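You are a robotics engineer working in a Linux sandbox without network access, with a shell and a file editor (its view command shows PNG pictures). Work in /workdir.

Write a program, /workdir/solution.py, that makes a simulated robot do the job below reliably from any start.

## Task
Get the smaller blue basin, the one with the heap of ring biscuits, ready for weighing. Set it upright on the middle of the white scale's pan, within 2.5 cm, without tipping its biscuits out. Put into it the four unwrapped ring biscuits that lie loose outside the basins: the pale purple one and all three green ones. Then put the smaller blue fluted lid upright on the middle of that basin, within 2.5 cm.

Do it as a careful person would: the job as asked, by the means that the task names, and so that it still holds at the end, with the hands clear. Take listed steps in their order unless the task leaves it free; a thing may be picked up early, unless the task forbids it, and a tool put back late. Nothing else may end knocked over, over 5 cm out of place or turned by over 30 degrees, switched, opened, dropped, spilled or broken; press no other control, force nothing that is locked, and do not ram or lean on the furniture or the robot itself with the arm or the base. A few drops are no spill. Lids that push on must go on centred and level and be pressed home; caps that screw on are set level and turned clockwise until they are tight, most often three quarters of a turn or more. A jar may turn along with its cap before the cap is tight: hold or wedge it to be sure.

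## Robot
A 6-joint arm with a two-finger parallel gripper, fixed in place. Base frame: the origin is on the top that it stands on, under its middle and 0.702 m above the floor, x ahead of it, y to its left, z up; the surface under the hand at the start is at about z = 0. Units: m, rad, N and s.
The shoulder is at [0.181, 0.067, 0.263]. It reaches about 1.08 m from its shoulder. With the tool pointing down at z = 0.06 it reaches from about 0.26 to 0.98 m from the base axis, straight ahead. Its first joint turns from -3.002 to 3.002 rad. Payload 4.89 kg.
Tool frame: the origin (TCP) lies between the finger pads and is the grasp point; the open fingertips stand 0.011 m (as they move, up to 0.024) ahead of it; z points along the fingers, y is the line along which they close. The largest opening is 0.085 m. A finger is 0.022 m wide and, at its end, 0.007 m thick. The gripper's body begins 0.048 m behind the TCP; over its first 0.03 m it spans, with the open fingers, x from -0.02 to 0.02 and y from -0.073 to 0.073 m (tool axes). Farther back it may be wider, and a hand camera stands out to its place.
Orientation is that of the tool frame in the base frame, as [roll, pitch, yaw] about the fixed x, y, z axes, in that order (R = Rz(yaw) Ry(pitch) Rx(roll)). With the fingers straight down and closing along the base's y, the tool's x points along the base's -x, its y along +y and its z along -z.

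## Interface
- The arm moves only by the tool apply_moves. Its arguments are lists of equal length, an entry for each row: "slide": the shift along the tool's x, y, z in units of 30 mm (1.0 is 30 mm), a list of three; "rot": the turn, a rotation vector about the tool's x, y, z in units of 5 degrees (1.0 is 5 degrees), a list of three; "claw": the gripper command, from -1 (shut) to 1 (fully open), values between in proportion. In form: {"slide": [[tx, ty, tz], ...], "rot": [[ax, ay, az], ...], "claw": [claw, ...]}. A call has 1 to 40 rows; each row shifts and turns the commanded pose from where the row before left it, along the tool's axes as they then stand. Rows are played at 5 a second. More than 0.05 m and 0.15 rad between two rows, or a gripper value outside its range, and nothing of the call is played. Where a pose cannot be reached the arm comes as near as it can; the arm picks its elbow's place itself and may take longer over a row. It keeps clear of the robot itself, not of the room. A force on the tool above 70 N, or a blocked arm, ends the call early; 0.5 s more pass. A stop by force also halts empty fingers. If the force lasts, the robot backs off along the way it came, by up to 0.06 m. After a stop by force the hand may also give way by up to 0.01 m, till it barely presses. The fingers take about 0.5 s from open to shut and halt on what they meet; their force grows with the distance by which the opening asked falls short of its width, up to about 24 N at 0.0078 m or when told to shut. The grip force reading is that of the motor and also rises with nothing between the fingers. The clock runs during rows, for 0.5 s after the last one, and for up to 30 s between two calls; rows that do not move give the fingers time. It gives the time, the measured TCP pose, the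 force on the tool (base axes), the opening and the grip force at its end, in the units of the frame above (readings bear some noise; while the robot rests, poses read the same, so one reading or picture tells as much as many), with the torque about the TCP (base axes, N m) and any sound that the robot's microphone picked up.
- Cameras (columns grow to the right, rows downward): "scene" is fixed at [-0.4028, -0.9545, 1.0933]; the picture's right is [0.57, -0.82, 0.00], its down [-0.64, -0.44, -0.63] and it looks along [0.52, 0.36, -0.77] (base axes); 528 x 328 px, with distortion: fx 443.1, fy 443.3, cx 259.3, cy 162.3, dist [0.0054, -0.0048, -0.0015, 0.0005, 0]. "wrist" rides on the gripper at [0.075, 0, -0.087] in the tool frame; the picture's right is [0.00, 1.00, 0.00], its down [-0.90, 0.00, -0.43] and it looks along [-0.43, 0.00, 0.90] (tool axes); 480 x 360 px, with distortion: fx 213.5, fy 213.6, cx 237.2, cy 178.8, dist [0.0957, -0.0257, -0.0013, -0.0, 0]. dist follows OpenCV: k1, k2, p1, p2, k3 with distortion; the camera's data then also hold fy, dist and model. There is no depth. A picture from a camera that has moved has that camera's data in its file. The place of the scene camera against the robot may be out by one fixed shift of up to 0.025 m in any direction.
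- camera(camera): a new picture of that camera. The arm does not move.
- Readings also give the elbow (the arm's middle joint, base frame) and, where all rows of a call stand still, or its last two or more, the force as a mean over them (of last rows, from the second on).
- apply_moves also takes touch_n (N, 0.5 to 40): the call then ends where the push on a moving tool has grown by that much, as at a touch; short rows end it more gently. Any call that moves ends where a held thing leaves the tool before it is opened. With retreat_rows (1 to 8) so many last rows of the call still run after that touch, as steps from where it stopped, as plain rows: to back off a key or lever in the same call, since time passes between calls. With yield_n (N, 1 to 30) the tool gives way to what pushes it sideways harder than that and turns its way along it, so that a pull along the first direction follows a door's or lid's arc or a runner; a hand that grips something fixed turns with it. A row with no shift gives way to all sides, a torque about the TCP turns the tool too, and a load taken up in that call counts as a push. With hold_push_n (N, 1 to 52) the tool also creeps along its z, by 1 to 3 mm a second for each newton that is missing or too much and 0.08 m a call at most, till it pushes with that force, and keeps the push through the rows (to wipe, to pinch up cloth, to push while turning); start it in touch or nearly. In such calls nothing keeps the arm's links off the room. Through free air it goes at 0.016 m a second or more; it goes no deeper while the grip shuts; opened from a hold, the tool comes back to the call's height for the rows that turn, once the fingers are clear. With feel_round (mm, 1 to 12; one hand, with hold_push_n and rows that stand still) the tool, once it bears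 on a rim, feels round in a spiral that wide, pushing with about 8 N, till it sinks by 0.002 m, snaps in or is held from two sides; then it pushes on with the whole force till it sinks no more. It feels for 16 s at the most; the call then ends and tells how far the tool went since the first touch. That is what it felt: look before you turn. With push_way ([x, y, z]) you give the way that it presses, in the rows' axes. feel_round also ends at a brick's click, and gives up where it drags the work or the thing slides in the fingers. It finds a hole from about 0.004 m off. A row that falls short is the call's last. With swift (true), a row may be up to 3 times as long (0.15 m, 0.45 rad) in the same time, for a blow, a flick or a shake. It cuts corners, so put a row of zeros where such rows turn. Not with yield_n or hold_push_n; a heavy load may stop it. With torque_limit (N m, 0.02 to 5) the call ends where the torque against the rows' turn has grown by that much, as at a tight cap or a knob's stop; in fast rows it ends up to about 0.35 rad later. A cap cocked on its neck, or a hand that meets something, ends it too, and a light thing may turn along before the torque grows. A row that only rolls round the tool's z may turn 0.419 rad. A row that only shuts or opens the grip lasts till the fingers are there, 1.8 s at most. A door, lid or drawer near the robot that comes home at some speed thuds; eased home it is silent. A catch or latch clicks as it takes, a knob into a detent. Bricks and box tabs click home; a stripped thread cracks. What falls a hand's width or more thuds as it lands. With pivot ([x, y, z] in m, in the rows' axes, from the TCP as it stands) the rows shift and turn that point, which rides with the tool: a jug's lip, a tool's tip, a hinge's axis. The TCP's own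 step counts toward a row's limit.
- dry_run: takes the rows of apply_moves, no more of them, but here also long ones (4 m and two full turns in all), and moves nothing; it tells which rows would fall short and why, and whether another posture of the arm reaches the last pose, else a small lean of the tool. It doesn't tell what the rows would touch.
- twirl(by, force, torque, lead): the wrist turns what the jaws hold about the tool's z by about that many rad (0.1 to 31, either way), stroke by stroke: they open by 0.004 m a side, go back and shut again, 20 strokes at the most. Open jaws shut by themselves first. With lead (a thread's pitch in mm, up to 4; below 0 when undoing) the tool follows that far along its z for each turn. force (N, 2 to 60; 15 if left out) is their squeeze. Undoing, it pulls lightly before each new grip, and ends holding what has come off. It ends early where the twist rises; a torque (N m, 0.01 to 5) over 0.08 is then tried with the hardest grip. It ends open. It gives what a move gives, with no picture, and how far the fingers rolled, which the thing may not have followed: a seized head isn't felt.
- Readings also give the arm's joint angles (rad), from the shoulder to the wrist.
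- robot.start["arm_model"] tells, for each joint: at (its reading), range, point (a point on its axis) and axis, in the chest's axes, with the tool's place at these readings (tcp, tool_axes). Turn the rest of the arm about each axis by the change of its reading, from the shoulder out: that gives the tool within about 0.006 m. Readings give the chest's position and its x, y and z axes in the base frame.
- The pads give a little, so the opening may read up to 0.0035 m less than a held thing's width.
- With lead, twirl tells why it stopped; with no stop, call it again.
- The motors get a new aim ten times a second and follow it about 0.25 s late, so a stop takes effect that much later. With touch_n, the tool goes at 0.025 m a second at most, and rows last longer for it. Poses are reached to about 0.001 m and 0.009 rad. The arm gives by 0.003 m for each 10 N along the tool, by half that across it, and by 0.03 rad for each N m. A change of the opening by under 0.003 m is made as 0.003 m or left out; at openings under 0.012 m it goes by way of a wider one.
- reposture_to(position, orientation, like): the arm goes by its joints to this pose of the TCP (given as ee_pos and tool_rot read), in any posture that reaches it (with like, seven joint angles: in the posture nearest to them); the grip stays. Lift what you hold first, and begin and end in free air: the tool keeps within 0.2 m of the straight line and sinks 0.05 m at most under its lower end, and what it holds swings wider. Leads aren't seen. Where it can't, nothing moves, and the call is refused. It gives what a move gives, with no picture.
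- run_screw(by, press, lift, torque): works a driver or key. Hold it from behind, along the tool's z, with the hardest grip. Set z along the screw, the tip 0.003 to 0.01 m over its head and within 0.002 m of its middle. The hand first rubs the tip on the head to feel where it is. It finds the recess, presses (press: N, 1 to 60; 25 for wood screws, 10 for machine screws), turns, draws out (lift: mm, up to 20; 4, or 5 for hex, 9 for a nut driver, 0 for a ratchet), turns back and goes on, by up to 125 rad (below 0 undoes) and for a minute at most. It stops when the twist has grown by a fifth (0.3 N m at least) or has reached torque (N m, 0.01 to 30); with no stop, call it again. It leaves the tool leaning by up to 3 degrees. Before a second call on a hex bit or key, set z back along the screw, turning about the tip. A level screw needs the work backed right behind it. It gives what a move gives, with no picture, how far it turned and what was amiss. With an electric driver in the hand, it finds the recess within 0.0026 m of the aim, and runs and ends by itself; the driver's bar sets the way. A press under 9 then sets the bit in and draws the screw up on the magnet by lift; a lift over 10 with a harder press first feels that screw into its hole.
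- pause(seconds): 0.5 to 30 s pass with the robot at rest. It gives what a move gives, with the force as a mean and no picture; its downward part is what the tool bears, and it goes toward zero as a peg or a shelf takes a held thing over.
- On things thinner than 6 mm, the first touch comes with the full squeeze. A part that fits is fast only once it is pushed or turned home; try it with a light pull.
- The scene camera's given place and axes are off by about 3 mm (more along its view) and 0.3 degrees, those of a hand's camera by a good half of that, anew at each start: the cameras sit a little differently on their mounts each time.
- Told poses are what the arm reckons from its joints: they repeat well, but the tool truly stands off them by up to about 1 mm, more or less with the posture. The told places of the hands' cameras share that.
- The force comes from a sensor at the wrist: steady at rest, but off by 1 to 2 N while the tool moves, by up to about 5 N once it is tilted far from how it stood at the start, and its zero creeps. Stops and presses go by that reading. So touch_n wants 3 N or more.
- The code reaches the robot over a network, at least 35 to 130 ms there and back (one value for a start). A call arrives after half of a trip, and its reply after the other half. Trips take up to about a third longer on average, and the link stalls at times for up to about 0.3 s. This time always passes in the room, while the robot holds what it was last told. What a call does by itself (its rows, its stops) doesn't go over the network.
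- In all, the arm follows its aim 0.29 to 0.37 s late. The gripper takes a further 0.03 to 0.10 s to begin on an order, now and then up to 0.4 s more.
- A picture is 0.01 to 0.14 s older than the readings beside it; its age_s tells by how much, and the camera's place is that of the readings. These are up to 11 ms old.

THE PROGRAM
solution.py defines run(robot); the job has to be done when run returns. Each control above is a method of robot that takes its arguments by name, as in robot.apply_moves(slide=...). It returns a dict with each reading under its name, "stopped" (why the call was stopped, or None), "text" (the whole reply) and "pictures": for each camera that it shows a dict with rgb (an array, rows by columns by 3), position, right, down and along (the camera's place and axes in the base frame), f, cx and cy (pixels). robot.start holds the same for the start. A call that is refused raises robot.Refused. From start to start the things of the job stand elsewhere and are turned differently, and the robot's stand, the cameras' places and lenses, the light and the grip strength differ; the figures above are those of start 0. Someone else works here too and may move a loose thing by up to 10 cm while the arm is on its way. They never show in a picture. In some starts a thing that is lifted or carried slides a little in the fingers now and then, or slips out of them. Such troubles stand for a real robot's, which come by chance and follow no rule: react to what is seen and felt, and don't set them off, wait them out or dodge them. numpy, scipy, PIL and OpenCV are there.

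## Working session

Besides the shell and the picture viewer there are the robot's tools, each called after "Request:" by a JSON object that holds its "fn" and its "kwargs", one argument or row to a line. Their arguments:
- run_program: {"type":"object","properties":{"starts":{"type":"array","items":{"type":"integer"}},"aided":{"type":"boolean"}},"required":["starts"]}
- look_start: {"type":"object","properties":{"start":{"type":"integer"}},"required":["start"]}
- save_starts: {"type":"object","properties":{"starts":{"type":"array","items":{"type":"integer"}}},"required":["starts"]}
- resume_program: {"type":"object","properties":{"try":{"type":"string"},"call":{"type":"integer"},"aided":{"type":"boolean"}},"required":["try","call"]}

Start 0 reads:
time: 0.0
ee_pos: [0.4386, -0.4058, 0.3364]
tool_rot: [-3.142, 0.0, 3.141]
force: [0.0, 0.0, 0.0]
wrist_torque: [0.0, 0.0, 0.0]
finger_gap: 0.0853
finger_force: 0.0
joint angles: [-1.065, 0.143, 0.0, 1.698, 1.841, 1.571, -1.065]
elbow: [0.096, -0.05, 0.684]
chest position: [0.0, 0.0, 0.2628]
chest axes: [[1.0, 0.0, 0.0], [0.0, 1.0, 0.0], [0.0, 0.0, 1.0]]
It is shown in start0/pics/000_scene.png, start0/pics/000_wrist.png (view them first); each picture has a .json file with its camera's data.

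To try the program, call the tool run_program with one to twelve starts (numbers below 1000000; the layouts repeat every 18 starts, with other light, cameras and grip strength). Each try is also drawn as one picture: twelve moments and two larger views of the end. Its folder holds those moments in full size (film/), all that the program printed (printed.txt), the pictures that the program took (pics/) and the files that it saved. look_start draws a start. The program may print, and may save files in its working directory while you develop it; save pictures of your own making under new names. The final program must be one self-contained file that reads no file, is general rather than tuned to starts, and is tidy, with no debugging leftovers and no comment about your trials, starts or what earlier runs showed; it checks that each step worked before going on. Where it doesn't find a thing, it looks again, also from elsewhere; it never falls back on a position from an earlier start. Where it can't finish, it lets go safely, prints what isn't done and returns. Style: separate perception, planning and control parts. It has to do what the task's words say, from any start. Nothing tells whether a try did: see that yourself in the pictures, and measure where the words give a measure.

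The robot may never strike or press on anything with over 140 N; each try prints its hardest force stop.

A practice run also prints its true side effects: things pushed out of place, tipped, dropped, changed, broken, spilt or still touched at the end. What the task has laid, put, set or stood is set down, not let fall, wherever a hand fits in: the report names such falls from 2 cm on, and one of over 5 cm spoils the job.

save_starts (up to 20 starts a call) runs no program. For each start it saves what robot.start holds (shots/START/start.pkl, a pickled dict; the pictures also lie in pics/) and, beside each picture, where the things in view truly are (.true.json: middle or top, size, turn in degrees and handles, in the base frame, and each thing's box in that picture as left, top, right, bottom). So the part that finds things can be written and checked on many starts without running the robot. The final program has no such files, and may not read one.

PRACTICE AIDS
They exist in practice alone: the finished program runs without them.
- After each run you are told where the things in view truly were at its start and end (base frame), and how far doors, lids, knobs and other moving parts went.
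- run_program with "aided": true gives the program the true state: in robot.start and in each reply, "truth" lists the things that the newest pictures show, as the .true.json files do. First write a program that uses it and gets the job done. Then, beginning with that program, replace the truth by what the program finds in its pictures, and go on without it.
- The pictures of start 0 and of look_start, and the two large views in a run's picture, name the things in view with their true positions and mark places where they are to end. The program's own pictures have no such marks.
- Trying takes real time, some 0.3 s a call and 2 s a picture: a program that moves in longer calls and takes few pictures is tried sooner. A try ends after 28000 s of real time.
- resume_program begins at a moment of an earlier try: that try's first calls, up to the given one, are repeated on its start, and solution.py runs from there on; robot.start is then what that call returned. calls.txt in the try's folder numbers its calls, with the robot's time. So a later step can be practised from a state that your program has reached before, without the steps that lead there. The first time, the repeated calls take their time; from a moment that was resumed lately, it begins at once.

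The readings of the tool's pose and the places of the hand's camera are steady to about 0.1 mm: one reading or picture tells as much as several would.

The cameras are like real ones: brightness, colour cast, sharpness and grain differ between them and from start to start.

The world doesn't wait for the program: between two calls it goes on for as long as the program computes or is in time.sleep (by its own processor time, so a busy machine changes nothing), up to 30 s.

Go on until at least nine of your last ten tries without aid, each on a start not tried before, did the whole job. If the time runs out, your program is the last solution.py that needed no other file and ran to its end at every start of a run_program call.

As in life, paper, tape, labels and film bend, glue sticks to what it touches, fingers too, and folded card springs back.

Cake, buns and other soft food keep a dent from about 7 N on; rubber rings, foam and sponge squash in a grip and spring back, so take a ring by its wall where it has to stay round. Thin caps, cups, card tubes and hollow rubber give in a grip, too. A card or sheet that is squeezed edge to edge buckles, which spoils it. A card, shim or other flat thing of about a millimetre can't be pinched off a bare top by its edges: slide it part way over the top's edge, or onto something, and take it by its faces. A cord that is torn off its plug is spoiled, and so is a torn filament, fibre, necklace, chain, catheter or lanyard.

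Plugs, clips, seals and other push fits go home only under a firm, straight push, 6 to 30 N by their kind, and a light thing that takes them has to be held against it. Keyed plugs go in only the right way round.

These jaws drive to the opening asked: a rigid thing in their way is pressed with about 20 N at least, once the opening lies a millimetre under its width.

```bash
cd /workdir; ls -laR . | head -50; cat start0/pics/*.json; nproc; free -g; python3 -c "import sys,cv2,scipy,numpy;print(sys.version,cv2.__version__,scipy.__version__,numpy.__version__)"; pip list 2>/dev/null
```

```text
.:
total 16
drwxr-xr-x  4 agent agent 4096 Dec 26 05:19 .
drwxr-xr-x 22 root  root  4096 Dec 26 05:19 ..
drwxr-xr-x  2 agent agent 4096 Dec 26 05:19 pics
drwxr-xr-x  3 agent agent 4096 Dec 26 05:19 start0

./pics:
total 8
drwxr-xr-x 2 agent agent 4096 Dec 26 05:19 .
drwxr-xr-x 4 agent agent 4096 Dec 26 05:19 ..

./start0:
total 12
drwxr-xr-x 3 agent agent 4096 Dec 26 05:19 .
drwxr-xr-x 4 agent agent 4096 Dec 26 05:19 ..
drwxr-xr-x 2 agent agent 4096 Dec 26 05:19 pics

./start0/pics:
total 544
drwxr-xr-x 2 agent agent   4096 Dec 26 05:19 .
drwxr-xr-x 3 agent agent   4096 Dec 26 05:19 ..
-rw-r--r-- 1 agent agent    279 Jan  1  1970 000_scene.json
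-rw-r--r-- 1 agent agent 297630 Jan  1  1970 000_scene.png
-rw-r--r-- 1 agent agent    273 Jan  1  1970 000_wrist.json
-rw-r--r-- 1 agent agent 238150 Jan  1  1970 000_wrist.png
{"position": [-0.4028, -0.9545, 1.0933], "right": [0.5659, -0.8245, 0.0], "down": [-0.6388, -0.4385, -0.6321], "along": [0.5212, 0.3577, -0.7749], "f": 443.1, "cx": 259.3, "cy": 162.3, "fy": 443.3, "dist": [0.0054, -0.0048, -0.0015, 0.0005, 0], "model": "radial", "age_s": 0.037}{"position": [0.3646, -0.4052, 0.4237], "right": [0.0005, 1.0, -0.0004], "down": [0.9033, -0.0003, 0.429], "along": [0.429, -0.0006, -0.9033], "f": 213.5, "cx": 237.2, "cy": 178.8, "fy": 213.6, "dist": [0.0957, -0.0257, -0.0013, -0.0, 0], "model": "radial", "age_s": 0.043}2
               total        used        free      shared  buff/cache   available
Mem:               3           0           3           0           0           3
Swap:              0           0           0
3.13.15 (main, Aug  5 2026, 12:25:43) [GCC 15.3.0] 4.12.0 1.16.1 2.3.5
```

View /workdir/start0/pics/000_scene.png

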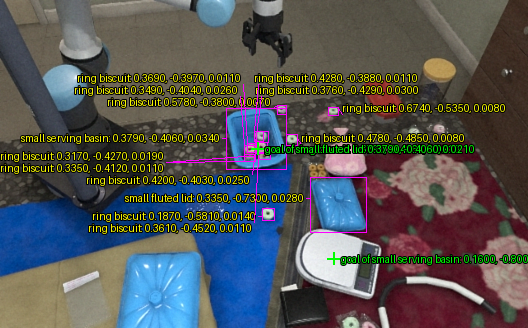

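View /workdir/start0/pics/000_wrist.png

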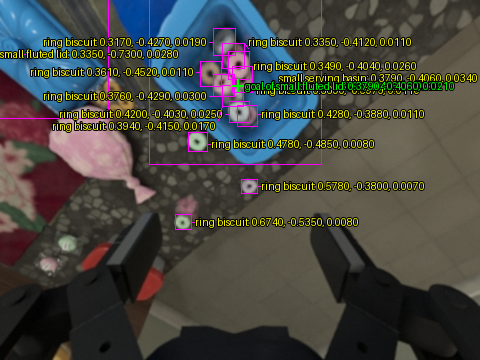

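Request:
{"fn": "save_starts", "kwargs": {
  "starts": [0,1,2,3,4,5,6,7,8,9,10,11,12,13,14,15,16,17]
}}

```text
shots/0: start.pkl, pics/000_scene.true.json, pics/000_wrist.true.json
shots/1: start.pkl, pics/000_scene.true.json, pics/000_wrist.true.json
shots/2: start.pkl, pics/000_scene.true.json, pics/000_wrist.true.json
shots/3: start.pkl, pics/000_scene.true.json, pics/000_wrist.true.json
shots/4: start.pkl, pics/000_scene.true.json, pics/000_wrist.true.json
shots/5: start.pkl, pics/000_scene.true.json, pics/000_wrist.true.json
shots/6: start.pkl, pics/000_scene.true.json, pics/000_wrist.true.json
shots/7: start.pkl, pics/000_scene.true.json, pics/000_wrist.true.json
shots/8: start.pkl, pics/000_scene.true.json, pics/000_wrist.true.json
shots/9: start.pkl, pics/000_scene.true.json, pics/000_wrist.true.json
shots/10: start.pkl, pics/000_scene.true.json, pics/000_wrist.true.json
shots/11: start.pkl, pics/000_scene.true.json, pics/000_wrist.true.json
shots/12: start.pkl, pics/000_scene.true.json, pics/000_wrist.true.json
shots/13: start.pkl, pics/000_scene.true.json, pics/000_wrist.true.json
shots/14: start.pkl, pics/000_scene.true.json, pics/000_wrist.true.json
shots/15: start.pkl, pics/000_scene.true.json, pics/000_wrist.true.json
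shots/16: start.pkl, pics/000_scene.true.json, pics/000_wrist.true.json
shots/17: start.pkl, pics/000_scene.true.json, pics/000_wrist.true.json
```

```bash
cd /workdir; ls -R shots/0; cat shots/0/pics/000_scene.true.json; echo; python3 -c "
import pickle
d=pickle.load(open('shots/0/start.pkl','rb'))
for k,v in d.items():
    if k=='pictures':
        for c,p in v.items():
            print(c,{a:(b if a!='rgb' else b.shape) for a,b in p.items()})
    else: print(k,repr(v))
"
```

```text
shots/0:
pics
start.pkl

shots/0/pics:
000_scene.json
000_scene.png
000_scene.true.json
000_wrist.json
000_wrist.png
000_wrist.true.json
{"time_s": 0.0, "things": [{"name": "small serving basin", "centre": [0.379, -0.406, 0.034], "size": [0.163, 0.244, 0.068], "yaw": 135.0, "tilt": 0, "foot_top_z": [0.0, 0.068], "box": [226, 108, 286, 169]}, {"name": "scale pan", "top": [0.16, -0.8, 0.043], "size": [0.128, 0.128], "yaw": 16.0}, {"name": "ring biscuit", "centre": [0.578, -0.38, 0.007], "size": [0.034, 0.034, 0.014], "yaw": -92.0, "tilt": 0, "foot_top_z": [0.0, 0.014], "box": [277, 105, 286, 114]}, {"name": "ring biscuit", "centre": [0.674, -0.535, 0.008], "size": [0.037, 0.037, 0.015], "yaw": -13.0, "tilt": 0, "foot_top_z": [0.0, 0.015], "box": [328, 107, 338, 115]}, {"name": "ring biscuit", "centre": [0.187, -0.581, 0.014], "size": [0.037, 0.037, 0.015], "yaw": 149.0, "tilt": 0, "foot_top_z": [0.006, 0.021], "box": [262, 208, 274, 220]}, {"name": "ring biscuit", "centre": [0.478, -0.485, 0.008], "size": [0.037, 0.037, 0.015], "yaw": 17.0, "tilt": 0, "foot_top_z": [0.0, 0.015], "box": [286, 134, 297, 145]}, {"name": "small fluted lid", "centre": [0.335, -0.73, 0.028], "size": [0.128, 0.188, 0.043], "yaw": 132.0, "tilt": 0, "foot_top_z": [0.006, 0.049], "handles": [[0.335, -0.73, 0.042]],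 "box": [310, 177, 366, 232]}, {"name": "ring biscuit", "centre": [0.42, -0.403, 0.025], "size": [0.037, 0.037, 0.015], "yaw": 81.0, "tilt": 2, "foot_top_z": [0.017, 0.034], "box": [256, 131, 268, 142]}, {"name": "ring biscuit", "centre": [0.376, -0.429, 0.03], "size": [0.037, 0.037, 0.015], "yaw": 149.0, "tilt": 52, "foot_top_z": [0.005, 0.055], "box": [255, 142, 267, 153]}, {"name": "ring biscuit", "centre": [0.394, -0.415, 0.017], "size": [0.037, 0.037, 0.015], "yaw": -118.0, "tilt": 33, "foot_top_z": [-0.003, 0.037]}, {"name": "ring biscuit", "centre": [0.349, -0.404, 0.026], "size": [0.037, 0.037, 0.015], "yaw": -145.0, "tilt": 0, "foot_top_z": [0.018, 0.033], "box": [244, 145, 255, 156]}, {"name": "ring biscuit", "centre": [0.428, -0.388, 0.011], "size": [0.037, 0.037, 0.015], "yaw": 129.0, "tilt": 0, "foot_top_z": [0.003, 0.018], "box": [254, 131, 263, 141]}, {"name": "ring biscuit", "centre": [0.369, -0.397, 0.011], "size": [0.037, 0.037, 0.015], "yaw": -74.0, "tilt": 0, "foot_top_z": [0.003, 0.018], "box": [247, 143, 256, 152]}, {"name": "ring biscuit", "centre": [0.361, -0.452, 0.011], "size": [0.037, 0.037, 0.015], "yaw": -28.0, "tilt": 0, "foot_top_z": [0.003, 0.018], "box": [258, 152, 270, 159]}, {"name": "ring biscuit", "centre": [0.317, -0.427, 0.019], "size": [0.037, 0.037, 0.015], "yaw": -38.0, "tilt": 50, "foot_top_z": [-0.003, 0.041], "box": [244, 156, 255, 161]}, {"name": "ring biscuit", "centre": [0.335, -0.412, 0.011], "size": [0.037, 0.037, 0.015], "yaw": 32.0, "tilt": 0, "foot_top_z": [0.003, 0.018], "box": [244, 154, 255, 161]}]}
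stopped None
text 'time: 0.0\nee_pos: [0.4386, -0.4058, 0.3364]\ntool_rot: [-3.142, 0.0, 3.141]\nforce: [0.0, 0.0, 0.0]\nwrist_torque: [0.0, 0.0, 0.0]\nfinger_gap: 0.0853\nfinger_force: 0.0\njoint angles: [-1.065, 0.143, 0.0, 1.698, 1.841, 1.571, -1.065]\nelbow: [0.096, -0.05, 0.684]\nchest position: [0.0, 0.0, 0.2628]\nchest axes: [[1.0, 0.0, 0.0], [0.0, 1.0, 0.0], [0.0, 0.0, 1.0]]'
time 0.0
ee_pos [0.4386, -0.4058, 0.3364]
tool_rot [-3.142, 0.0, 3.141]
force [0.0, 0.0, 0.0]
wrist_torque [0.0, 0.0, 0.0]
finger_gap 0.0853
finger_force 0.0
joint angles [-1.065, 0.143, 0.0, 1.698, 1.841, 1.571, -1.065]
elbow [0.096, -0.05, 0.684]
chest position [0.0, 0.0, 0.2628]
chest axes [[1.0, 0.0, 0.0], [0.0, 1.0, 0.0], [0.0, 0.0, 1.0]]
scene {'position': array([-0.4028, -0.9545,  1.0933]), 'right': array([ 0.5659, -0.8245,  0.    ]), 'down': array([-0.6388, -0.4385, -0.6321]), 'along': array([ 0.5212,  0.3577, -0.7749]), 'f': 443.1, 'cx': 259.3, 'cy': 162.3, 'fy': 443.3, 'dist': array([ 0.0054, -0.0048, -0.0015,  0.0005,  0.    ]), 'model': 'radial', 'age_s': 0.037, 'rgb': (328, 528, 3)}
wrist {'position': array([ 0.3646, -0.4052,  0.4237]), 'right': array([ 5.e-04,  1.e+00, -4.e-04]), 'down': array([ 9.033e-01, -3.000e-04,  4.290e-01]), 'along': array([ 4.290e-01, -6.000e-04, -9.033e-01]), 'f': 213.5, 'cx': 237.2, 'cy': 178.8, 'fy': 213.6, 'dist': array([ 0.0957, -0.0257, -0.0013, -0.    ,  0.    ]), 'model': 'radial', 'age_s': 0.043, 'rgb': (360, 480, 3)}
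arm_model {'at': [-1.06395, 0.14364, 0.0, 1.69838, 1.84185, 1.57115, -1.06395], 'range': [[-2.96706, 2.96706], [-1.65806, 1.95477], [0.0, 0.0], [0.03491, 2.86234], [-1.15192, 4.76475], [-2.96706, 2.96706], [-3.05433, 3.05433]], 'point': [[0.06, 0.0, 0.0], [0.1806, 0.067, 0.0], [0.1806, 0.067, 0.0], [0.0956, -0.0498, 0.4207], [0.279, -0.38, 0.3156], [0.39, -0.3183, 0.3156], [0.4386, -0.4057, 0.2156]], 'axis': [[0.0, 0.0, 1.0], [0.8742, 0.4855, 0.0], [0.0, 0.0, 0.0], [0.8742, 0.4855, 0.0], [-0.8742, -0.4855, 0.0], [-0.4855, 0.8742, 0.0001], [-0.0003, -0.0001, -1.0]], 'slides': [False, False, False, False, False, False, False], 'tcp': [0.4385, -0.4057, 0.0736], 'tool_axes': [[-1.0, -0.0001, 0.0003], [-0.0001, 1.0, -0.0001], [-0.0003, -0.0001, -1.0]]}
```

```bash
cd /workdir; mkdir -p view; python3 -c "
import pickle,cv2,numpy as np,json
for g in range(3):
    ims=[]
    for s in range(g*6,g*6+6):
        d=pickle.load(open(f'shots/{s}/start.pkl','rb'))
        im=d['pictures']['scene']['rgb'][:,:,::-1].copy()
        im=cv2.resize(im,(792,492),interpolation=cv2.INTER_CUBIC)
        cv2.putText(im,str(s),(5,25),0,1,(0,255,255),2)
        ims.append(im)
    cv2.imwrite(f'view/scene{g}.png',np.vstack([np.hstack(ims[i:i+2]) for i in (0,2,4)]))
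for s in range(18):
    d=pickle.load(open(f'shots/{s}/start.pkl','rb'))
    p=d['pictures']['scene']
    print(s,d['ee_pos'],d['tool_rot'],p['position'],p['along'],p['f'],p['rgb'].shape,d['pictures']['wrist']['f'])
    t=json.load(open(f'shots/{s}/pics/000_scene.true.json'))['things']
    b=[x for x in t if 'basin' in x['name']]
    for x in t:
        if x['name']=='ring biscuit' and b and np.hypot(*(np.array(x['centre'])-b[0]['centre'])[:2])<0.09: continue
        print('    ',{k:v for k,v in x.items() if k not in('box',)})
"
```

```text
0 [0.4386, -0.4058, 0.3364] [-3.142, 0.0, 3.141] [-0.4028 -0.9545  1.0933] [ 0.5212  0.3577 -0.7749] 443.1 (328, 528, 3) 213.5
     {'name': 'small serving basin', 'centre': [0.379, -0.406, 0.034], 'size': [0.163, 0.244, 0.068], 'yaw': 135.0, 'tilt': 0, 'foot_top_z': [0.0, 0.068]}
     {'name': 'scale pan', 'top': [0.16, -0.8, 0.043], 'size': [0.128, 0.128], 'yaw': 16.0}
     {'name': 'ring biscuit', 'centre': [0.578, -0.38, 0.007], 'size': [0.034, 0.034, 0.014], 'yaw': -92.0, 'tilt': 0, 'foot_top_z': [0.0, 0.014]}
     {'name': 'ring biscuit', 'centre': [0.674, -0.535, 0.008], 'size': [0.037, 0.037, 0.015], 'yaw': -13.0, 'tilt': 0, 'foot_top_z': [0.0, 0.015]}
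     {'name': 'ring biscuit', 'centre': [0.187, -0.581, 0.014], 'size': [0.037, 0.037, 0.015], 'yaw': 149.0, 'tilt': 0, 'foot_top_z': [0.006, 0.021]}
     {'name': 'ring biscuit', 'centre': [0.478, -0.485, 0.008], 'size': [0.037, 0.037, 0.015], 'yaw': 17.0, 'tilt': 0, 'foot_top_z': [0.0, 0.015]}
     {'name': 'small fluted lid', 'centre': [0.335, -0.73, 0.028], 'size': [0.128, 0.188, 0.043], 'yaw': 132.0, 'tilt': 0, 'foot_top_z': [0.006, 0.049], 'handles': [[0.335, -0.73, 0.042]]}
1 [0.3412, -0.5479, 0.3385] [-3.142, -0.002, 3.141] [ 0.6805 -1.0111  0.7256] [-0.4993  0.5258 -0.6886] 420.9 (328, 528, 3) 213.5
     {'name': 'small serving basin', 'centre': [0.343, -0.442, 0.034], 'size': [0.163, 0.244, 0.068], 'yaw': 135.0, 'tilt': 0, 'foot_top_z': [0.0, 0.068]}
     {'name': 'scale pan', 'top': [0.124, -0.836, 0.043], 'size': [0.128, 0.128], 'yaw': 16.0}
     {'name': 'ring biscuit', 'centre': [0.414, -0.537, 0.007], 'size': [0.034, 0.034, 0.014], 'yaw': -92.0, 'tilt': 0, 'foot_top_z': [0.0, 0.014]}
     {'name': 'ring biscuit', 'centre': [0.571, -0.539, 0.008], 'size': [0.037, 0.037, 0.015], 'yaw': -64.0, 'tilt': 0, 'foot_top_z': [0.0, 0.015]}
     {'name': 'ring biscuit', 'centre': [0.219, -0.559, 0.014], 'size': [0.037, 0.037, 0.015], 'yaw': 93.0, 'tilt': 0, 'foot_top_z': [0.006, 0.021]}
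     {'name': 'ring biscuit', 'centre': [0.524, -0.469, 0.008], 'size': [0.037, 0.037, 0.015], 'yaw': 112.0, 'tilt': 0, 'foot_top_z': [0.0, 0.015]}
     {'name': 'small fluted lid', 'centre': [0.3, -0.766, 0.028], 'size': [0.128, 0.188, 0.043], 'yaw': 132.0, 'tilt': 0, 'foot_top_z': [0.006, 0.049], 'handles': [[0.3, -0.766, 0.042]]}
     {'name': 'four-ring packet', 'centre': [0.371, -0.657, 0.012], 'size': [0.067, 0.072, 0.014], 'yaw': 128.0, 'tilt': 3, 'foot_top_z': [0.003, 0.021]}
2 [0.5253, -0.2055, 0.3829] [3.141, 0.0, -3.142] [ 0.8479 -0.7513  0.8493] [-0.5148  0.2954 -0.8048] 426.5 (328, 528, 3) 213.5
     {'name': 'small serving basin', 'centre': [0.414, -0.442, 0.034], 'size': [0.163, 0.244, 0.068], 'yaw': 135.0, 'tilt': 0, 'foot_top_z': [0.0, 0.068]}
     {'name': 'scale pan', 'top': [0.195, -0.836, 0.043], 'size': [0.128, 0.128], 'yaw': 16.0}
     {'name': 'ring biscuit', 'centre': [0.494, -0.571, 0.007], 'size': [0.034, 0.034, 0.014], 'yaw': -124.0, 'tilt': 0, 'foot_top_z': [0.0, 0.014]}
     {'name': 'ring biscuit', 'centre': [0.622, -0.491, 0.008], 'size': [0.037, 0.037, 0.015], 'yaw': -71.0, 'tilt': 0, 'foot_top_z': [0.0, 0.015]}
     {'name': 'ring biscuit', 'centre': [0.239, -0.506, 0.014], 'size': [0.037, 0.037, 0.015], 'yaw': 114.0, 'tilt': 0, 'foot_top_z': [0.006, 0.021]}
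     {'name': 'ring biscuit', 'centre': [0.6, -0.421, 0.008], 'size': [0.037, 0.037, 0.015], 'yaw': -55.0, 'tilt': 0, 'foot_top_z': [0.0, 0.015]}
     {'name': 'small fluted lid', 'centre': [0.371, -0.766, 0.028], 'size': [0.128, 0.188, 0.043], 'yaw': 132.0, 'tilt': 0, 'foot_top_z': [0.006, 0.049], 'handles': [[0.371, -0.766, 0.042]]}
3 [0.4167, -0.3857, 0.3339] [-3.139, 0.0, -3.14] [-0.1361 -1.0939  0.7726] [ 0.4829  0.5129 -0.7098] 358.1 (328, 528, 3) 213.5
     {'name': 'small serving basin', 'centre': [0.414, -0.442, 0.034], 'size': [0.163, 0.244, 0.068], 'yaw': 135.0, 'tilt': 0, 'foot_top_z': [0.0, 0.068]}
     {'name': 'scale pan', 'top': [0.195, -0.836, 0.043], 'size': [0.128, 0.128], 'yaw': 16.0}
     {'name': 'ring biscuit', 'centre': [0.484, -0.571, 0.007], 'size': [0.034, 0.034, 0.014], 'yaw': 66.0, 'tilt': 0, 'foot_top_z': [0.0, 0.014]}
     {'name': 'ring biscuit', 'centre': [0.767, -0.583, 0.008], 'size': [0.037, 0.037, 0.015], 'yaw': -179.0, 'tilt': 0, 'foot_top_z': [0.0, 0.015]}
     {'name': 'ring biscuit', 'centre': [0.081, -0.601, 0.014], 'size': [0.037, 0.037, 0.015], 'yaw': -31.0, 'tilt': 0, 'foot_top_z': [0.006, 0.021]}
     {'name': 'ring biscuit', 'centre': [0.541, -0.493, 0.008], 'size': [0.037, 0.037, 0.015], 'yaw': -161.0, 'tilt': 0, 'foot_top_z': [0.0, 0.015]}
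     {'name': 'small fluted lid', 'centre': [0.371, -0.766, 0.028], 'size': [0.128, 0.188, 0.043], 'yaw': 132.0, 'tilt': 0, 'foot_top_z': [0.006, 0.049], 'handles': [[0.371, -0.766, 0.042]]}
4 [0.2542, -0.3525, 0.3103] [-3.141, 0.0, -3.142] [ 0.8889 -0.5355  0.9019] [-0.4513  0.0854 -0.8883] 339.8 (328, 528, 3) 213.5
     {'name': 'small serving basin', 'centre': [0.414, -0.442, 0.034], 'size': [0.163, 0.244, 0.068], 'yaw': 135.0, 'tilt': 0, 'foot_top_z': [0.0, 0.068]}
     {'name': 'scale pan', 'top': [0.195, -0.836, 0.043], 'size': [0.128, 0.128], 'yaw': 16.0}
     {'name': 'ring biscuit', 'centre': [0.545, -0.523, 0.007], 'size': [0.034, 0.034, 0.014], 'yaw': -137.0, 'tilt': 0, 'foot_top_z': [0.0, 0.014]}
     {'name': 'ring biscuit', 'centre': [0.738, -0.643, 0.008], 'size': [0.037, 0.037, 0.015], 'yaw': 172.0, 'tilt': 0, 'foot_top_z': [0.0, 0.015]}
     {'name': 'ring biscuit', 'centre': [0.236, -0.602, 0.014], 'size': [0.037, 0.037, 0.015], 'yaw': -126.0, 'tilt': 0, 'foot_top_z': [0.006, 0.021]}
     {'name': 'ring biscuit', 'centre': [0.566, -0.335, 0.008], 'size': [0.037, 0.037, 0.015], 'yaw': -118.0, 'tilt': 0, 'foot_top_z': [0.0, 0.015]}
     {'name': 'small fluted lid', 'centre': [0.371, -0.766, 0.028], 'size': [0.128, 0.188, 0.043], 'yaw': 132.0, 'tilt': 0, 'foot_top_z': [0.006, 0.049], 'handles': [[0.371, -0.766, 0.042]]}
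     {'name': 'crumpled film bag', 'centre': [0.131, -0.46, 0.008], 'corners': [[0.137, -0.522, 0.007], [0.191, -0.478, 0.007], [0.121, -0.392, 0.008], [0.067, -0.436, 0.009]], 'top_z': 0.012, 'own_corners': [[0.121, -0.392, 0.008], [0.067, -0.436, 0.009], [0.137, -0.522, 0.007], [0.191, -0.478, 0.007]], 'lies_open': 1.0}
5 [0.3423, -0.4092, 0.3591] [3.142, 0.0, -3.141] [ 0.8631 -0.846   0.822 ] [-0.527   0.311  -0.7909] 376.0 (328, 528, 3) 213.5
     {'name': 'small serving basin', 'centre': [0.414, -0.442, 0.034], 'size': [0.163, 0.244, 0.068], 'yaw': 135.0, 'tilt': 0, 'foot_top_z': [0.0, 0.068]}
     {'name': 'scale pan', 'top': [0.195, -0.836, 0.043], 'size': [0.128, 0.128], 'yaw': 16.0}
     {'name': 'ring biscuit', 'centre': [0.543, -0.485, 0.007], 'size': [0.034, 0.034, 0.014], 'yaw': 63.0, 'tilt': 0, 'foot_top_z': [0.0, 0.014]}
     {'name': 'ring biscuit', 'centre': [0.702, -0.53, 0.008], 'size': [0.037, 0.037, 0.015], 'yaw': 157.0, 'tilt': 0, 'foot_top_z': [0.0, 0.015]}
     {'name': 'ring biscuit', 'centre': [0.112, -0.561, 0.014], 'size': [0.037, 0.037, 0.015], 'yaw': -85.0, 'tilt': 0, 'foot_top_z': [0.006, 0.021]}
     {'name': 'ring biscuit', 'centre': [0.598, -0.425, 0.008], 'size': [0.037, 0.037, 0.015], 'yaw': -36.0, 'tilt': 0, 'foot_top_z': [0.0, 0.015]}
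     {'name': 'small fluted lid', 'centre': [0.371, -0.766, 0.028], 'size': [0.128, 0.188, 0.043], 'yaw': 132.0, 'tilt': 0, 'foot_top_z': [0.006, 0.049], 'handles': [[0.371, -0.766, 0.042]]}
6 [0.6226, 0.1615, 0.3673] [-3.14, 0.0, 3.14] [ 1.0563 -0.2127  0.8884] [-0.553   0.0869 -0.8286] 400.2 (328, 528, 3) 213.5
     {'name': 'small serving basin', 'centre': [0.555, -0.02, 0.034], 'size': [0.163, 0.244, 0.068], 'yaw': 180.0, 'tilt': 0, 'foot_top_z': [0.0, 0.068]}
     {'name': 'scale pan', 'top': [0.679, -0.453, 0.043], 'size': [0.128, 0.128], 'yaw': 61.0}
     {'name': 'ring biscuit', 'centre': [0.675, 0.022, 0.007], 'size': [0.034, 0.034, 0.014], 'yaw': -156.0, 'tilt': 0, 'foot_top_z': [0.0, 0.014]}
     {'name': 'ring biscuit', 'centre': [0.797, 0.095, 0.008], 'size': [0.037, 0.037, 0.015], 'yaw': -68.0, 'tilt': 0, 'foot_top_z': [0.0, 0.015]}
     {'name': 'ring biscuit', 'centre': [0.344, -0.302, 0.014], 'size': [0.037, 0.037, 0.015], 'yaw': -123.0, 'tilt': 0, 'foot_top_z': [0.006, 0.021]}
     {'name': 'ring biscuit', 'centre': [0.602, 0.161, 0.008], 'size': [0.037, 0.037, 0.015], 'yaw': -43.0, 'tilt': 0, 'foot_top_z': [0.0, 0.015]}
     {'name': 'small fluted lid', 'centre': [0.753, -0.28, 0.028], 'size': [0.128, 0.188, 0.043], 'yaw': 177.0, 'tilt': 0, 'foot_top_z': [0.006, 0.049], 'handles': [[0.753, -0.28, 0.042]]}
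7 [0.5578, 0.1484, 0.3884] [-3.142, 0.0, -3.141] [ 0.9177 -0.4125  0.8726] [-0.5773  0.2826 -0.766 ] 410.2 (328, 528, 3) 213.5
     {'name': 'small serving basin', 'centre': [0.355, -0.019, 0.034], 'size': [0.163, 0.244, 0.068], 'yaw': -180.0, 'tilt': 0, 'foot_top_z': [0.0, 0.068]}
     {'name': 'scale pan', 'top': [0.479, -0.453, 0.043], 'size': [0.128, 0.128], 'yaw': 61.0}
     {'name': 'ring biscuit', 'centre': [0.5, -0.03, 0.007], 'size': [0.034, 0.034, 0.014], 'yaw': 180.0, 'tilt': 0, 'foot_top_z': [0.0, 0.014]}
     {'name': 'ring biscuit', 'centre': [0.534, 0.061, 0.008], 'size': [0.037, 0.037, 0.015], 'yaw': -91.0, 'tilt': 0, 'foot_top_z': [0.0, 0.015]}
     {'name': 'ring biscuit', 'centre': [0.243, -0.568, 0.014], 'size': [0.037, 0.037, 0.015], 'yaw': 71.0, 'tilt': 0, 'foot_top_z': [0.006, 0.021]}
     {'name': 'ring biscuit', 'centre': [0.478, 0.162, 0.008], 'size': [0.037, 0.037, 0.015], 'yaw': -86.0, 'tilt': 0, 'foot_top_z': [0.0, 0.015]}
     {'name': 'small fluted lid', 'centre': [0.553, -0.28, 0.028], 'size': [0.128, 0.188, 0.043], 'yaw': 177.0, 'tilt': 0, 'foot_top_z': [0.006, 0.049], 'handles': [[0.553, -0.28, 0.042]]}
     {'name': 'lid', 'centre': [0.82, 0.08, 0.059], 'size': [0.17, 0.098, 0.017], 'yaw': -90.0, 'tilt': 0, 'foot_top_z': [0.051, 0.068]}
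8 [0.3157, -0.3809, 0.3851] [3.141, 0.0, -3.142] [ 0.8453 -0.3104  0.7903] [-0.5311 -0.2831 -0.7986] 430.0 (328, 528, 3) 213.5
     {'name': 'small serving basin', 'centre': [0.414, -0.442, 0.034], 'size': [0.163, 0.244, 0.068], 'yaw': 135.0, 'tilt': 0, 'foot_top_z': [0.0, 0.068]}
     {'name': 'scale pan', 'top': [0.195, -0.836, 0.043], 'size': [0.128, 0.128], 'yaw': 16.0}
     {'name': 'ring biscuit', 'centre': [0.455, -0.566, 0.007], 'size': [0.034, 0.034, 0.014], 'yaw': 52.0, 'tilt': 0, 'foot_top_z': [0.0, 0.014]}
     {'name': 'ring biscuit', 'centre': [0.644, -0.77, 0.008], 'size': [0.037, 0.037, 0.015], 'yaw': -60.0, 'tilt': 0, 'foot_top_z': [0.0, 0.015]}
     {'name': 'ring biscuit', 'centre': [0.165, -0.603, 0.014], 'size': [0.037, 0.037, 0.015], 'yaw': -131.0, 'tilt': 0, 'foot_top_z': [0.006, 0.021]}
     {'name': 'ring biscuit', 'centre': [0.549, -0.515, 0.008], 'size': [0.037, 0.037, 0.015], 'yaw': -132.0, 'tilt': 0, 'foot_top_z': [0.0, 0.015]}
     {'name': 'small fluted lid', 'centre': [0.371, -0.766, 0.028], 'size': [0.128, 0.188, 0.043], 'yaw': 132.0, 'tilt': 0, 'foot_top_z': [0.006, 0.049], 'handles': [[0.371, -0.766, 0.042]]}
9 [0.5995, -0.1837, 0.2977] [-3.141, 0.0, 3.141] [0.4611 0.1862 0.6943] [-0.1059 -0.714  -0.6921] 443.1 (328, 528, 3) 213.5
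     {'name': 'small serving basin', 'centre': [0.379, -0.406, 0.034], 'size': [0.163, 0.244, 0.068], 'yaw': 135.0, 'tilt': 0, 'foot_top_z': [0.0, 0.068]}
     {'name': 'scale pan', 'top': [0.16, -0.8, 0.043], 'size': [0.128, 0.128], 'yaw': 16.0}
     {'name': 'ring biscuit', 'centre': [0.512, -0.29, 0.007], 'size': [0.034, 0.034, 0.014], 'yaw': -2.0, 'tilt': 0, 'foot_top_z': [0.0, 0.014]}
     {'name': 'ring biscuit', 'centre': [0.526, -0.455, 0.008], 'size': [0.037, 0.037, 0.015], 'yaw': -49.0, 'tilt': 0, 'foot_top_z': [0.0, 0.015]}
     {'name': 'ring biscuit', 'centre': [0.211, -0.535, 0.014], 'size': [0.037, 0.037, 0.015], 'yaw': 8.0, 'tilt': 0, 'foot_top_z': [0.006, 0.021]}
     {'name': 'ring biscuit', 'centre': [0.575, -0.407, 0.008], 'size': [0.037, 0.037, 0.015], 'yaw': 113.0, 'tilt': 0, 'foot_top_z': [0.0, 0.015]}
     {'name': 'small fluted lid', 'centre': [0.335, -0.73, 0.028], 'size': [0.128, 0.188, 0.043], 'yaw': 132.0, 'tilt': 0, 'foot_top_z': [0.006, 0.049], 'handles': [[0.335, -0.73, 0.042]]}
10 [0.439, -0.4392, 0.352] [3.141, 0.0, 3.142] [ 0.7848 -1.0623  0.7369] [-0.5069  0.4785 -0.717 ] 336.7 (328, 528, 3) 213.5
     {'name': 'small serving basin', 'centre': [0.343, -0.442, 0.034], 'size': [0.163, 0.244, 0.068], 'yaw': 135.0, 'tilt': 0, 'foot_top_z': [0.0, 0.068]}
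     {'name': 'scale pan', 'top': [0.124, -0.836, 0.043], 'size': [0.128, 0.128], 'yaw': 16.0}
     {'name': 'ring biscuit', 'centre': [0.41, -0.547, 0.007], 'size': [0.034, 0.034, 0.014], 'yaw': 49.0, 'tilt': 0, 'foot_top_z': [0.0, 0.014]}
     {'name': 'ring biscuit', 'centre': [0.61, -0.773, 0.008], 'size': [0.037, 0.037, 0.015], 'yaw': 158.0, 'tilt': 0, 'foot_top_z': [0.0, 0.015]}
     {'name': 'ring biscuit', 'centre': [0.026, -0.62, 0.014], 'size': [0.037, 0.037, 0.015], 'yaw': 3.0, 'tilt': 0, 'foot_top_z': [0.006, 0.021]}
     {'name': 'ring biscuit', 'centre': [0.536, -0.46, 0.008], 'size': [0.037, 0.037, 0.015], 'yaw': -68.0, 'tilt': 0, 'foot_top_z': [0.0, 0.015]}
     {'name': 'small fluted lid', 'centre': [0.3, -0.766, 0.028], 'size': [0.128, 0.188, 0.043], 'yaw': 132.0, 'tilt': 0, 'foot_top_z': [0.006, 0.049], 'handles': [[0.3, -0.766, 0.042]]}
11 [0.0982, -0.5062, 0.3023] [-3.14, 0.0, -3.142] [ 0.6601 -0.9281  0.7573] [-0.4469  0.5354 -0.7167] 411.7 (328, 528, 3) 213.5
     {'name': 'small serving basin', 'centre': [0.343, -0.371, 0.034], 'size': [0.163, 0.244, 0.068], 'yaw': 135.0, 'tilt': 0, 'foot_top_z': [0.0, 0.068]}
     {'name': 'scale pan', 'top': [0.124, -0.765, 0.043], 'size': [0.128, 0.128], 'yaw': 16.0}
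     {'name': 'ring biscuit', 'centre': [0.422, -0.504, 0.007], 'size': [0.034, 0.034, 0.014], 'yaw': 22.0, 'tilt': 0, 'foot_top_z': [0.0, 0.014]}
     {'name': 'ring biscuit', 'centre': [0.522, -0.413, 0.008], 'size': [0.037, 0.037, 0.015], 'yaw': 39.0, 'tilt': 0, 'foot_top_z': [0.0, 0.015]}
     {'name': 'ring biscuit', 'centre': [0.106, -0.537, 0.014], 'size': [0.037, 0.037, 0.015], 'yaw': 170.0, 'tilt': 0, 'foot_top_z': [0.006, 0.021]}
     {'name': 'ring biscuit', 'centre': [0.57, -0.345, 0.008], 'size': [0.037, 0.037, 0.015], 'yaw': 178.0, 'tilt': 0, 'foot_top_z': [0.0, 0.015]}
     {'name': 'small fluted lid', 'centre': [0.3, -0.695, 0.028], 'size': [0.128, 0.188, 0.043], 'yaw': 132.0, 'tilt': 0, 'foot_top_z': [0.006, 0.049], 'handles': [[0.3, -0.695, 0.042]]}
     {'name': 'rubber scrap', 'centre': [0.129, -0.602, 0.008], 'size': [0.023, 0.03, 0.003], 'yaw': 135.0, 'tilt': 0, 'foot_top_z': [0.006, 0.009]}
     {'name': 'crumpled film bag', 'centre': [0.06, -0.389, 0.008], 'corners': [[0.066, -0.452, 0.007], [0.12, -0.408, 0.007], [0.051, -0.322, 0.008], [-0.004, -0.366, 0.009]], 'top_z': 0.012, 'own_corners': [[0.051, -0.322, 0.008], [-0.004, -0.366, 0.009], [0.066, -0.452, 0.007], [0.12, -0.408, 0.007]], 'lies_open': 1.0}
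     {'name': 'large fluted lid', 'centre': [-0.272, -0.564, 0.27], 'size': [0.156, 0.232, 0.048], 'yaw': 126.0, 'tilt': 0, 'foot_top_z': [0.246, 0.294], 'handles': [[-0.272, -0.564, 0.287]]}
     {'name': 'paper receipt', 'centre': [-0.029, -0.742, 0.019], 'corners': [[-0.07, -0.759, 0.019], [-0.039, -0.785, 0.019], [0.012, -0.724, 0.019], [-0.018, -0.698, 0.019]], 'top_z': 0.019, 'own_corners': [[0.012, -0.724, 0.019], [-0.018, -0.698, 0.019], [-0.07, -0.759, 0.019], [-0.039, -0.785, 0.019]], 'lies_open': 1.0}
12 [0.4464, -0.4596, 0.3563] [-3.14, 0.0, -3.14] [0.4323 0.0892 0.716 ] [-0.0545 -0.7233 -0.6884] 426.1 (328, 528, 3) 213.5
     {'name': 'small serving basin', 'centre': [0.379, -0.406, 0.034], 'size': [0.163, 0.244, 0.068], 'yaw': 135.0, 'tilt': 0, 'foot_top_z': [0.0, 0.068]}
     {'name': 'scale pan', 'top': [0.16, -0.8, 0.043], 'size': [0.128, 0.128], 'yaw': 16.0}
     {'name': 'ring biscuit', 'centre': [0.573, -0.364, 0.007], 'size': [0.034, 0.034, 0.014], 'yaw': 44.0, 'tilt': 0, 'foot_top_z': [0.0, 0.014]}
     {'name': 'ring biscuit', 'centre': [0.667, -0.753, 0.008], 'size': [0.037, 0.037, 0.015], 'yaw': 114.0, 'tilt': 0, 'foot_top_z': [0.0, 0.015]}
     {'name': 'ring biscuit', 'centre': [0.21, -0.497, 0.014], 'size': [0.037, 0.037, 0.015], 'yaw': -89.0, 'tilt': 0, 'foot_top_z': [0.006, 0.021]}
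     {'name': 'ring biscuit', 'centre': [0.521, -0.462, 0.008], 'size': [0.037, 0.037, 0.015], 'yaw': -122.0, 'tilt': 0, 'foot_top_z': [0.0, 0.015]}
     {'name': 'small fluted lid', 'centre': [0.335, -0.73, 0.028], 'size': [0.128, 0.188, 0.043], 'yaw': 132.0, 'tilt': 0, 'foot_top_z': [0.006, 0.049], 'handles': [[0.335, -0.73, 0.042]]}
13 [0.3325, -0.3301, 0.3579] [-3.14, 0.0, -3.14] [ 0.7166 -0.2577  0.8887] [-0.4059 -0.1805 -0.8959] 394.4 (328, 528, 3) 213.5
     {'name': 'small serving basin', 'centre': [0.379, -0.406, 0.034], 'size': [0.163, 0.244, 0.068], 'yaw': 135.0, 'tilt': 0, 'foot_top_z': [0.0, 0.068]}
     {'name': 'scale pan', 'top': [0.16, -0.8, 0.043], 'size': [0.128, 0.128], 'yaw': 16.0}
     {'name': 'ring biscuit', 'centre': [0.444, -0.519, 0.007], 'size': [0.034, 0.034, 0.014], 'yaw': -159.0, 'tilt': 0, 'foot_top_z': [0.0, 0.014]}
     {'name': 'ring biscuit', 'centre': [0.659, -0.503, 0.008], 'size': [0.037, 0.037, 0.015], 'yaw': 7.0, 'tilt': 0, 'foot_top_z': [0.0, 0.015]}
     {'name': 'ring biscuit', 'centre': [0.163, -0.505, 0.014], 'size': [0.037, 0.037, 0.015], 'yaw': 83.0, 'tilt': 0, 'foot_top_z': [0.006, 0.021]}
     {'name': 'ring biscuit', 'centre': [0.564, -0.406, 0.008], 'size': [0.037, 0.037, 0.015], 'yaw': 62.0, 'tilt': 0, 'foot_top_z': [0.0, 0.015]}
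     {'name': 'small fluted lid', 'centre': [0.335, -0.73, 0.028], 'size': [0.128, 0.188, 0.043], 'yaw': 132.0, 'tilt': 0, 'foot_top_z': [0.006, 0.049], 'handles': [[0.335, -0.73, 0.042]]}
14 [0.3861, -0.3539, 0.346] [-3.141, 0.0, 3.142] [-0.1048 -0.9031  0.9264] [ 0.4309  0.3593 -0.8278] 318.0 (328, 528, 3) 213.5
     {'name': 'small serving basin', 'centre': [0.414, -0.442, 0.034], 'size': [0.163, 0.244, 0.068], 'yaw': 135.0, 'tilt': 0, 'foot_top_z': [0.0, 0.068]}
     {'name': 'scale pan', 'top': [0.195, -0.836, 0.043], 'size': [0.128, 0.128], 'yaw': 16.0}
     {'name': 'ring biscuit', 'centre': [0.474, -0.555, 0.007], 'size': [0.034, 0.034, 0.014], 'yaw': -122.0, 'tilt': 0, 'foot_top_z': [0.0, 0.014]}
     {'name': 'ring biscuit', 'centre': [0.803, -0.576, 0.008], 'size': [0.037, 0.037, 0.015], 'yaw': -24.0, 'tilt': 0, 'foot_top_z': [0.0, 0.015]}
     {'name': 'ring biscuit', 'centre': [0.239, -0.598, 0.014], 'size': [0.037, 0.037, 0.015], 'yaw': 51.0, 'tilt': 0, 'foot_top_z': [0.006, 0.021]}
     {'name': 'ring biscuit', 'centre': [0.597, -0.453, 0.008], 'size': [0.037, 0.037, 0.015], 'yaw': -76.0, 'tilt': 0, 'foot_top_z': [0.0, 0.015]}
     {'name': 'small fluted lid', 'centre': [0.371, -0.766, 0.028], 'size': [0.128, 0.188, 0.043], 'yaw': 132.0, 'tilt': 0, 'foot_top_z': [0.006, 0.049], 'handles': [[0.371, -0.766, 0.042]]}
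15 [0.1711, -0.5081, 0.3546] [-3.141, 0.0, 3.14] [ 0.8108 -0.3011  0.8295] [-0.5412 -0.047  -0.8396] 332.7 (328, 528, 3) 213.5
     {'name': 'small serving basin', 'centre': [0.343, -0.371, 0.034], 'size': [0.163, 0.244, 0.068], 'yaw': 135.0, 'tilt': 0, 'foot_top_z': [0.0, 0.068]}
     {'name': 'scale pan', 'top': [0.124, -0.765, 0.043], 'size': [0.128, 0.128], 'yaw': 16.0}
     {'name': 'ring biscuit', 'centre': [0.434, -0.45, 0.007], 'size': [0.034, 0.034, 0.014], 'yaw': 165.0, 'tilt': 0, 'foot_top_z': [0.0, 0.014]}
     {'name': 'ring biscuit', 'centre': [0.631, -0.441, 0.008], 'size': [0.037, 0.037, 0.015], 'yaw': 122.0, 'tilt': 0, 'foot_top_z': [0.0, 0.015]}
     {'name': 'ring biscuit', 'centre': [0.103, -0.338, 0.014], 'size': [0.037, 0.037, 0.015], 'yaw': 128.0, 'tilt': 0, 'foot_top_z': [0.006, 0.021]}
     {'name': 'ring biscuit', 'centre': [0.448, -0.24, 0.008], 'size': [0.037, 0.037, 0.015], 'yaw': -54.0, 'tilt': 0, 'foot_top_z': [0.0, 0.015]}
     {'name': 'small fluted lid', 'centre': [0.3, -0.695, 0.028], 'size': [0.128, 0.188, 0.043], 'yaw': 132.0, 'tilt': 0, 'foot_top_z': [0.006, 0.049], 'handles': [[0.3, -0.695, 0.042]]}
     {'name': 'rubber scrap', 'centre': [0.129, -0.602, 0.008], 'size': [0.023, 0.03, 0.003], 'yaw': 135.0, 'tilt': 0, 'foot_top_z': [0.006, 0.009]}
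     {'name': 'crumpled film bag', 'centre': [0.06, -0.389, 0.008], 'corners': [[0.066, -0.452, 0.007], [0.12, -0.408, 0.007], [0.051, -0.322, 0.008], [-0.004, -0.366, 0.009]], 'top_z': 0.012, 'own_corners': [[0.051, -0.322, 0.008], [-0.004, -0.366, 0.009], [0.066, -0.452, 0.007], [0.12, -0.408, 0.007]], 'lies_open': 1.0}
     {'name': 'four-ring packet', 'centre': [0.371, -0.587, 0.012], 'size': [0.067, 0.072, 0.014], 'yaw': 128.0, 'tilt': 3, 'foot_top_z': [0.003, 0.021]}
16 [0.2806, -0.382, 0.3465] [-3.141, 0.0, 3.142] [ 0.8003 -0.3471  0.8427] [-0.47   -0.0326 -0.8821] 391.4 (328, 528, 3) 213.5
     {'name': 'small serving basin', 'centre': [0.343, -0.371, 0.034], 'size': [0.163, 0.244, 0.068], 'yaw': 135.0, 'tilt': 0, 'foot_top_z': [0.0, 0.068]}
     {'name': 'scale pan', 'top': [0.124, -0.765, 0.043], 'size': [0.128, 0.128], 'yaw': 16.0}
     {'name': 'ring biscuit', 'centre': [0.416, -0.488, 0.007], 'size': [0.034, 0.034, 0.014], 'yaw': -128.0, 'tilt': 0, 'foot_top_z': [0.0, 0.014]}
     {'name': 'ring biscuit', 'centre': [0.645, -0.486, 0.008], 'size': [0.037, 0.037, 0.015], 'yaw': 51.0, 'tilt': 0, 'foot_top_z': [0.0, 0.015]}
     {'name': 'ring biscuit', 'centre': [0.162, -0.462, 0.014], 'size': [0.037, 0.037, 0.015], 'yaw': -122.0, 'tilt': 0, 'foot_top_z': [0.006, 0.021]}
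     {'name': 'ring biscuit', 'centre': [0.508, -0.313, 0.008], 'size': [0.037, 0.037, 0.015], 'yaw': 27.0, 'tilt': 0, 'foot_top_z': [0.0, 0.015]}
     {'name': 'small fluted lid', 'centre': [0.3, -0.695, 0.028], 'size': [0.128, 0.188, 0.043], 'yaw': 132.0, 'tilt': 0, 'foot_top_z': [0.006, 0.049], 'handles': [[0.3, -0.695, 0.042]]}
17 [0.5095, -0.3581, 0.3317] [3.142, 0.0, 3.141] [ 0.8697 -0.9979  0.6959] [-0.5805  0.4578 -0.6733] 385.3 (328, 528, 3) 213.5
     {'name': 'small serving basin', 'centre': [0.414, -0.442, 0.034], 'size': [0.163, 0.244, 0.068], 'yaw': 135.0, 'tilt': 0, 'foot_top_z': [0.0, 0.068]}
     {'name': 'scale pan', 'top': [0.195, -0.836, 0.043], 'size': [0.128, 0.128], 'yaw': 16.0}
     {'name': 'ring biscuit', 'centre': [0.526, -0.502, 0.007], 'size': [0.034, 0.034, 0.014], 'yaw': 136.0, 'tilt': 0, 'foot_top_z': [0.0, 0.014]}
     {'name': 'ring biscuit', 'centre': [0.687, -0.593, 0.008], 'size': [0.037, 0.037, 0.015], 'yaw': 130.0, 'tilt': 0, 'foot_top_z': [0.0, 0.015]}
     {'name': 'ring biscuit', 'centre': [0.004, -0.689, 0.014], 'size': [0.037, 0.037, 0.015], 'yaw': 103.0, 'tilt': 0, 'foot_top_z': [0.006, 0.021]}
     {'name': 'ring biscuit', 'centre': [0.472, -0.569, 0.008], 'size': [0.037, 0.037, 0.015], 'yaw': -54.0, 'tilt': 0, 'foot_top_z': [0.0, 0.015]}
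     {'name': 'small fluted lid', 'centre': [0.371, -0.766, 0.028], 'size': [0.128, 0.188, 0.043], 'yaw': 132.0, 'tilt': 0, 'foot_top_z': [0.006, 0.049], 'handles': [[0.371, -0.766, 0.042]]}
```

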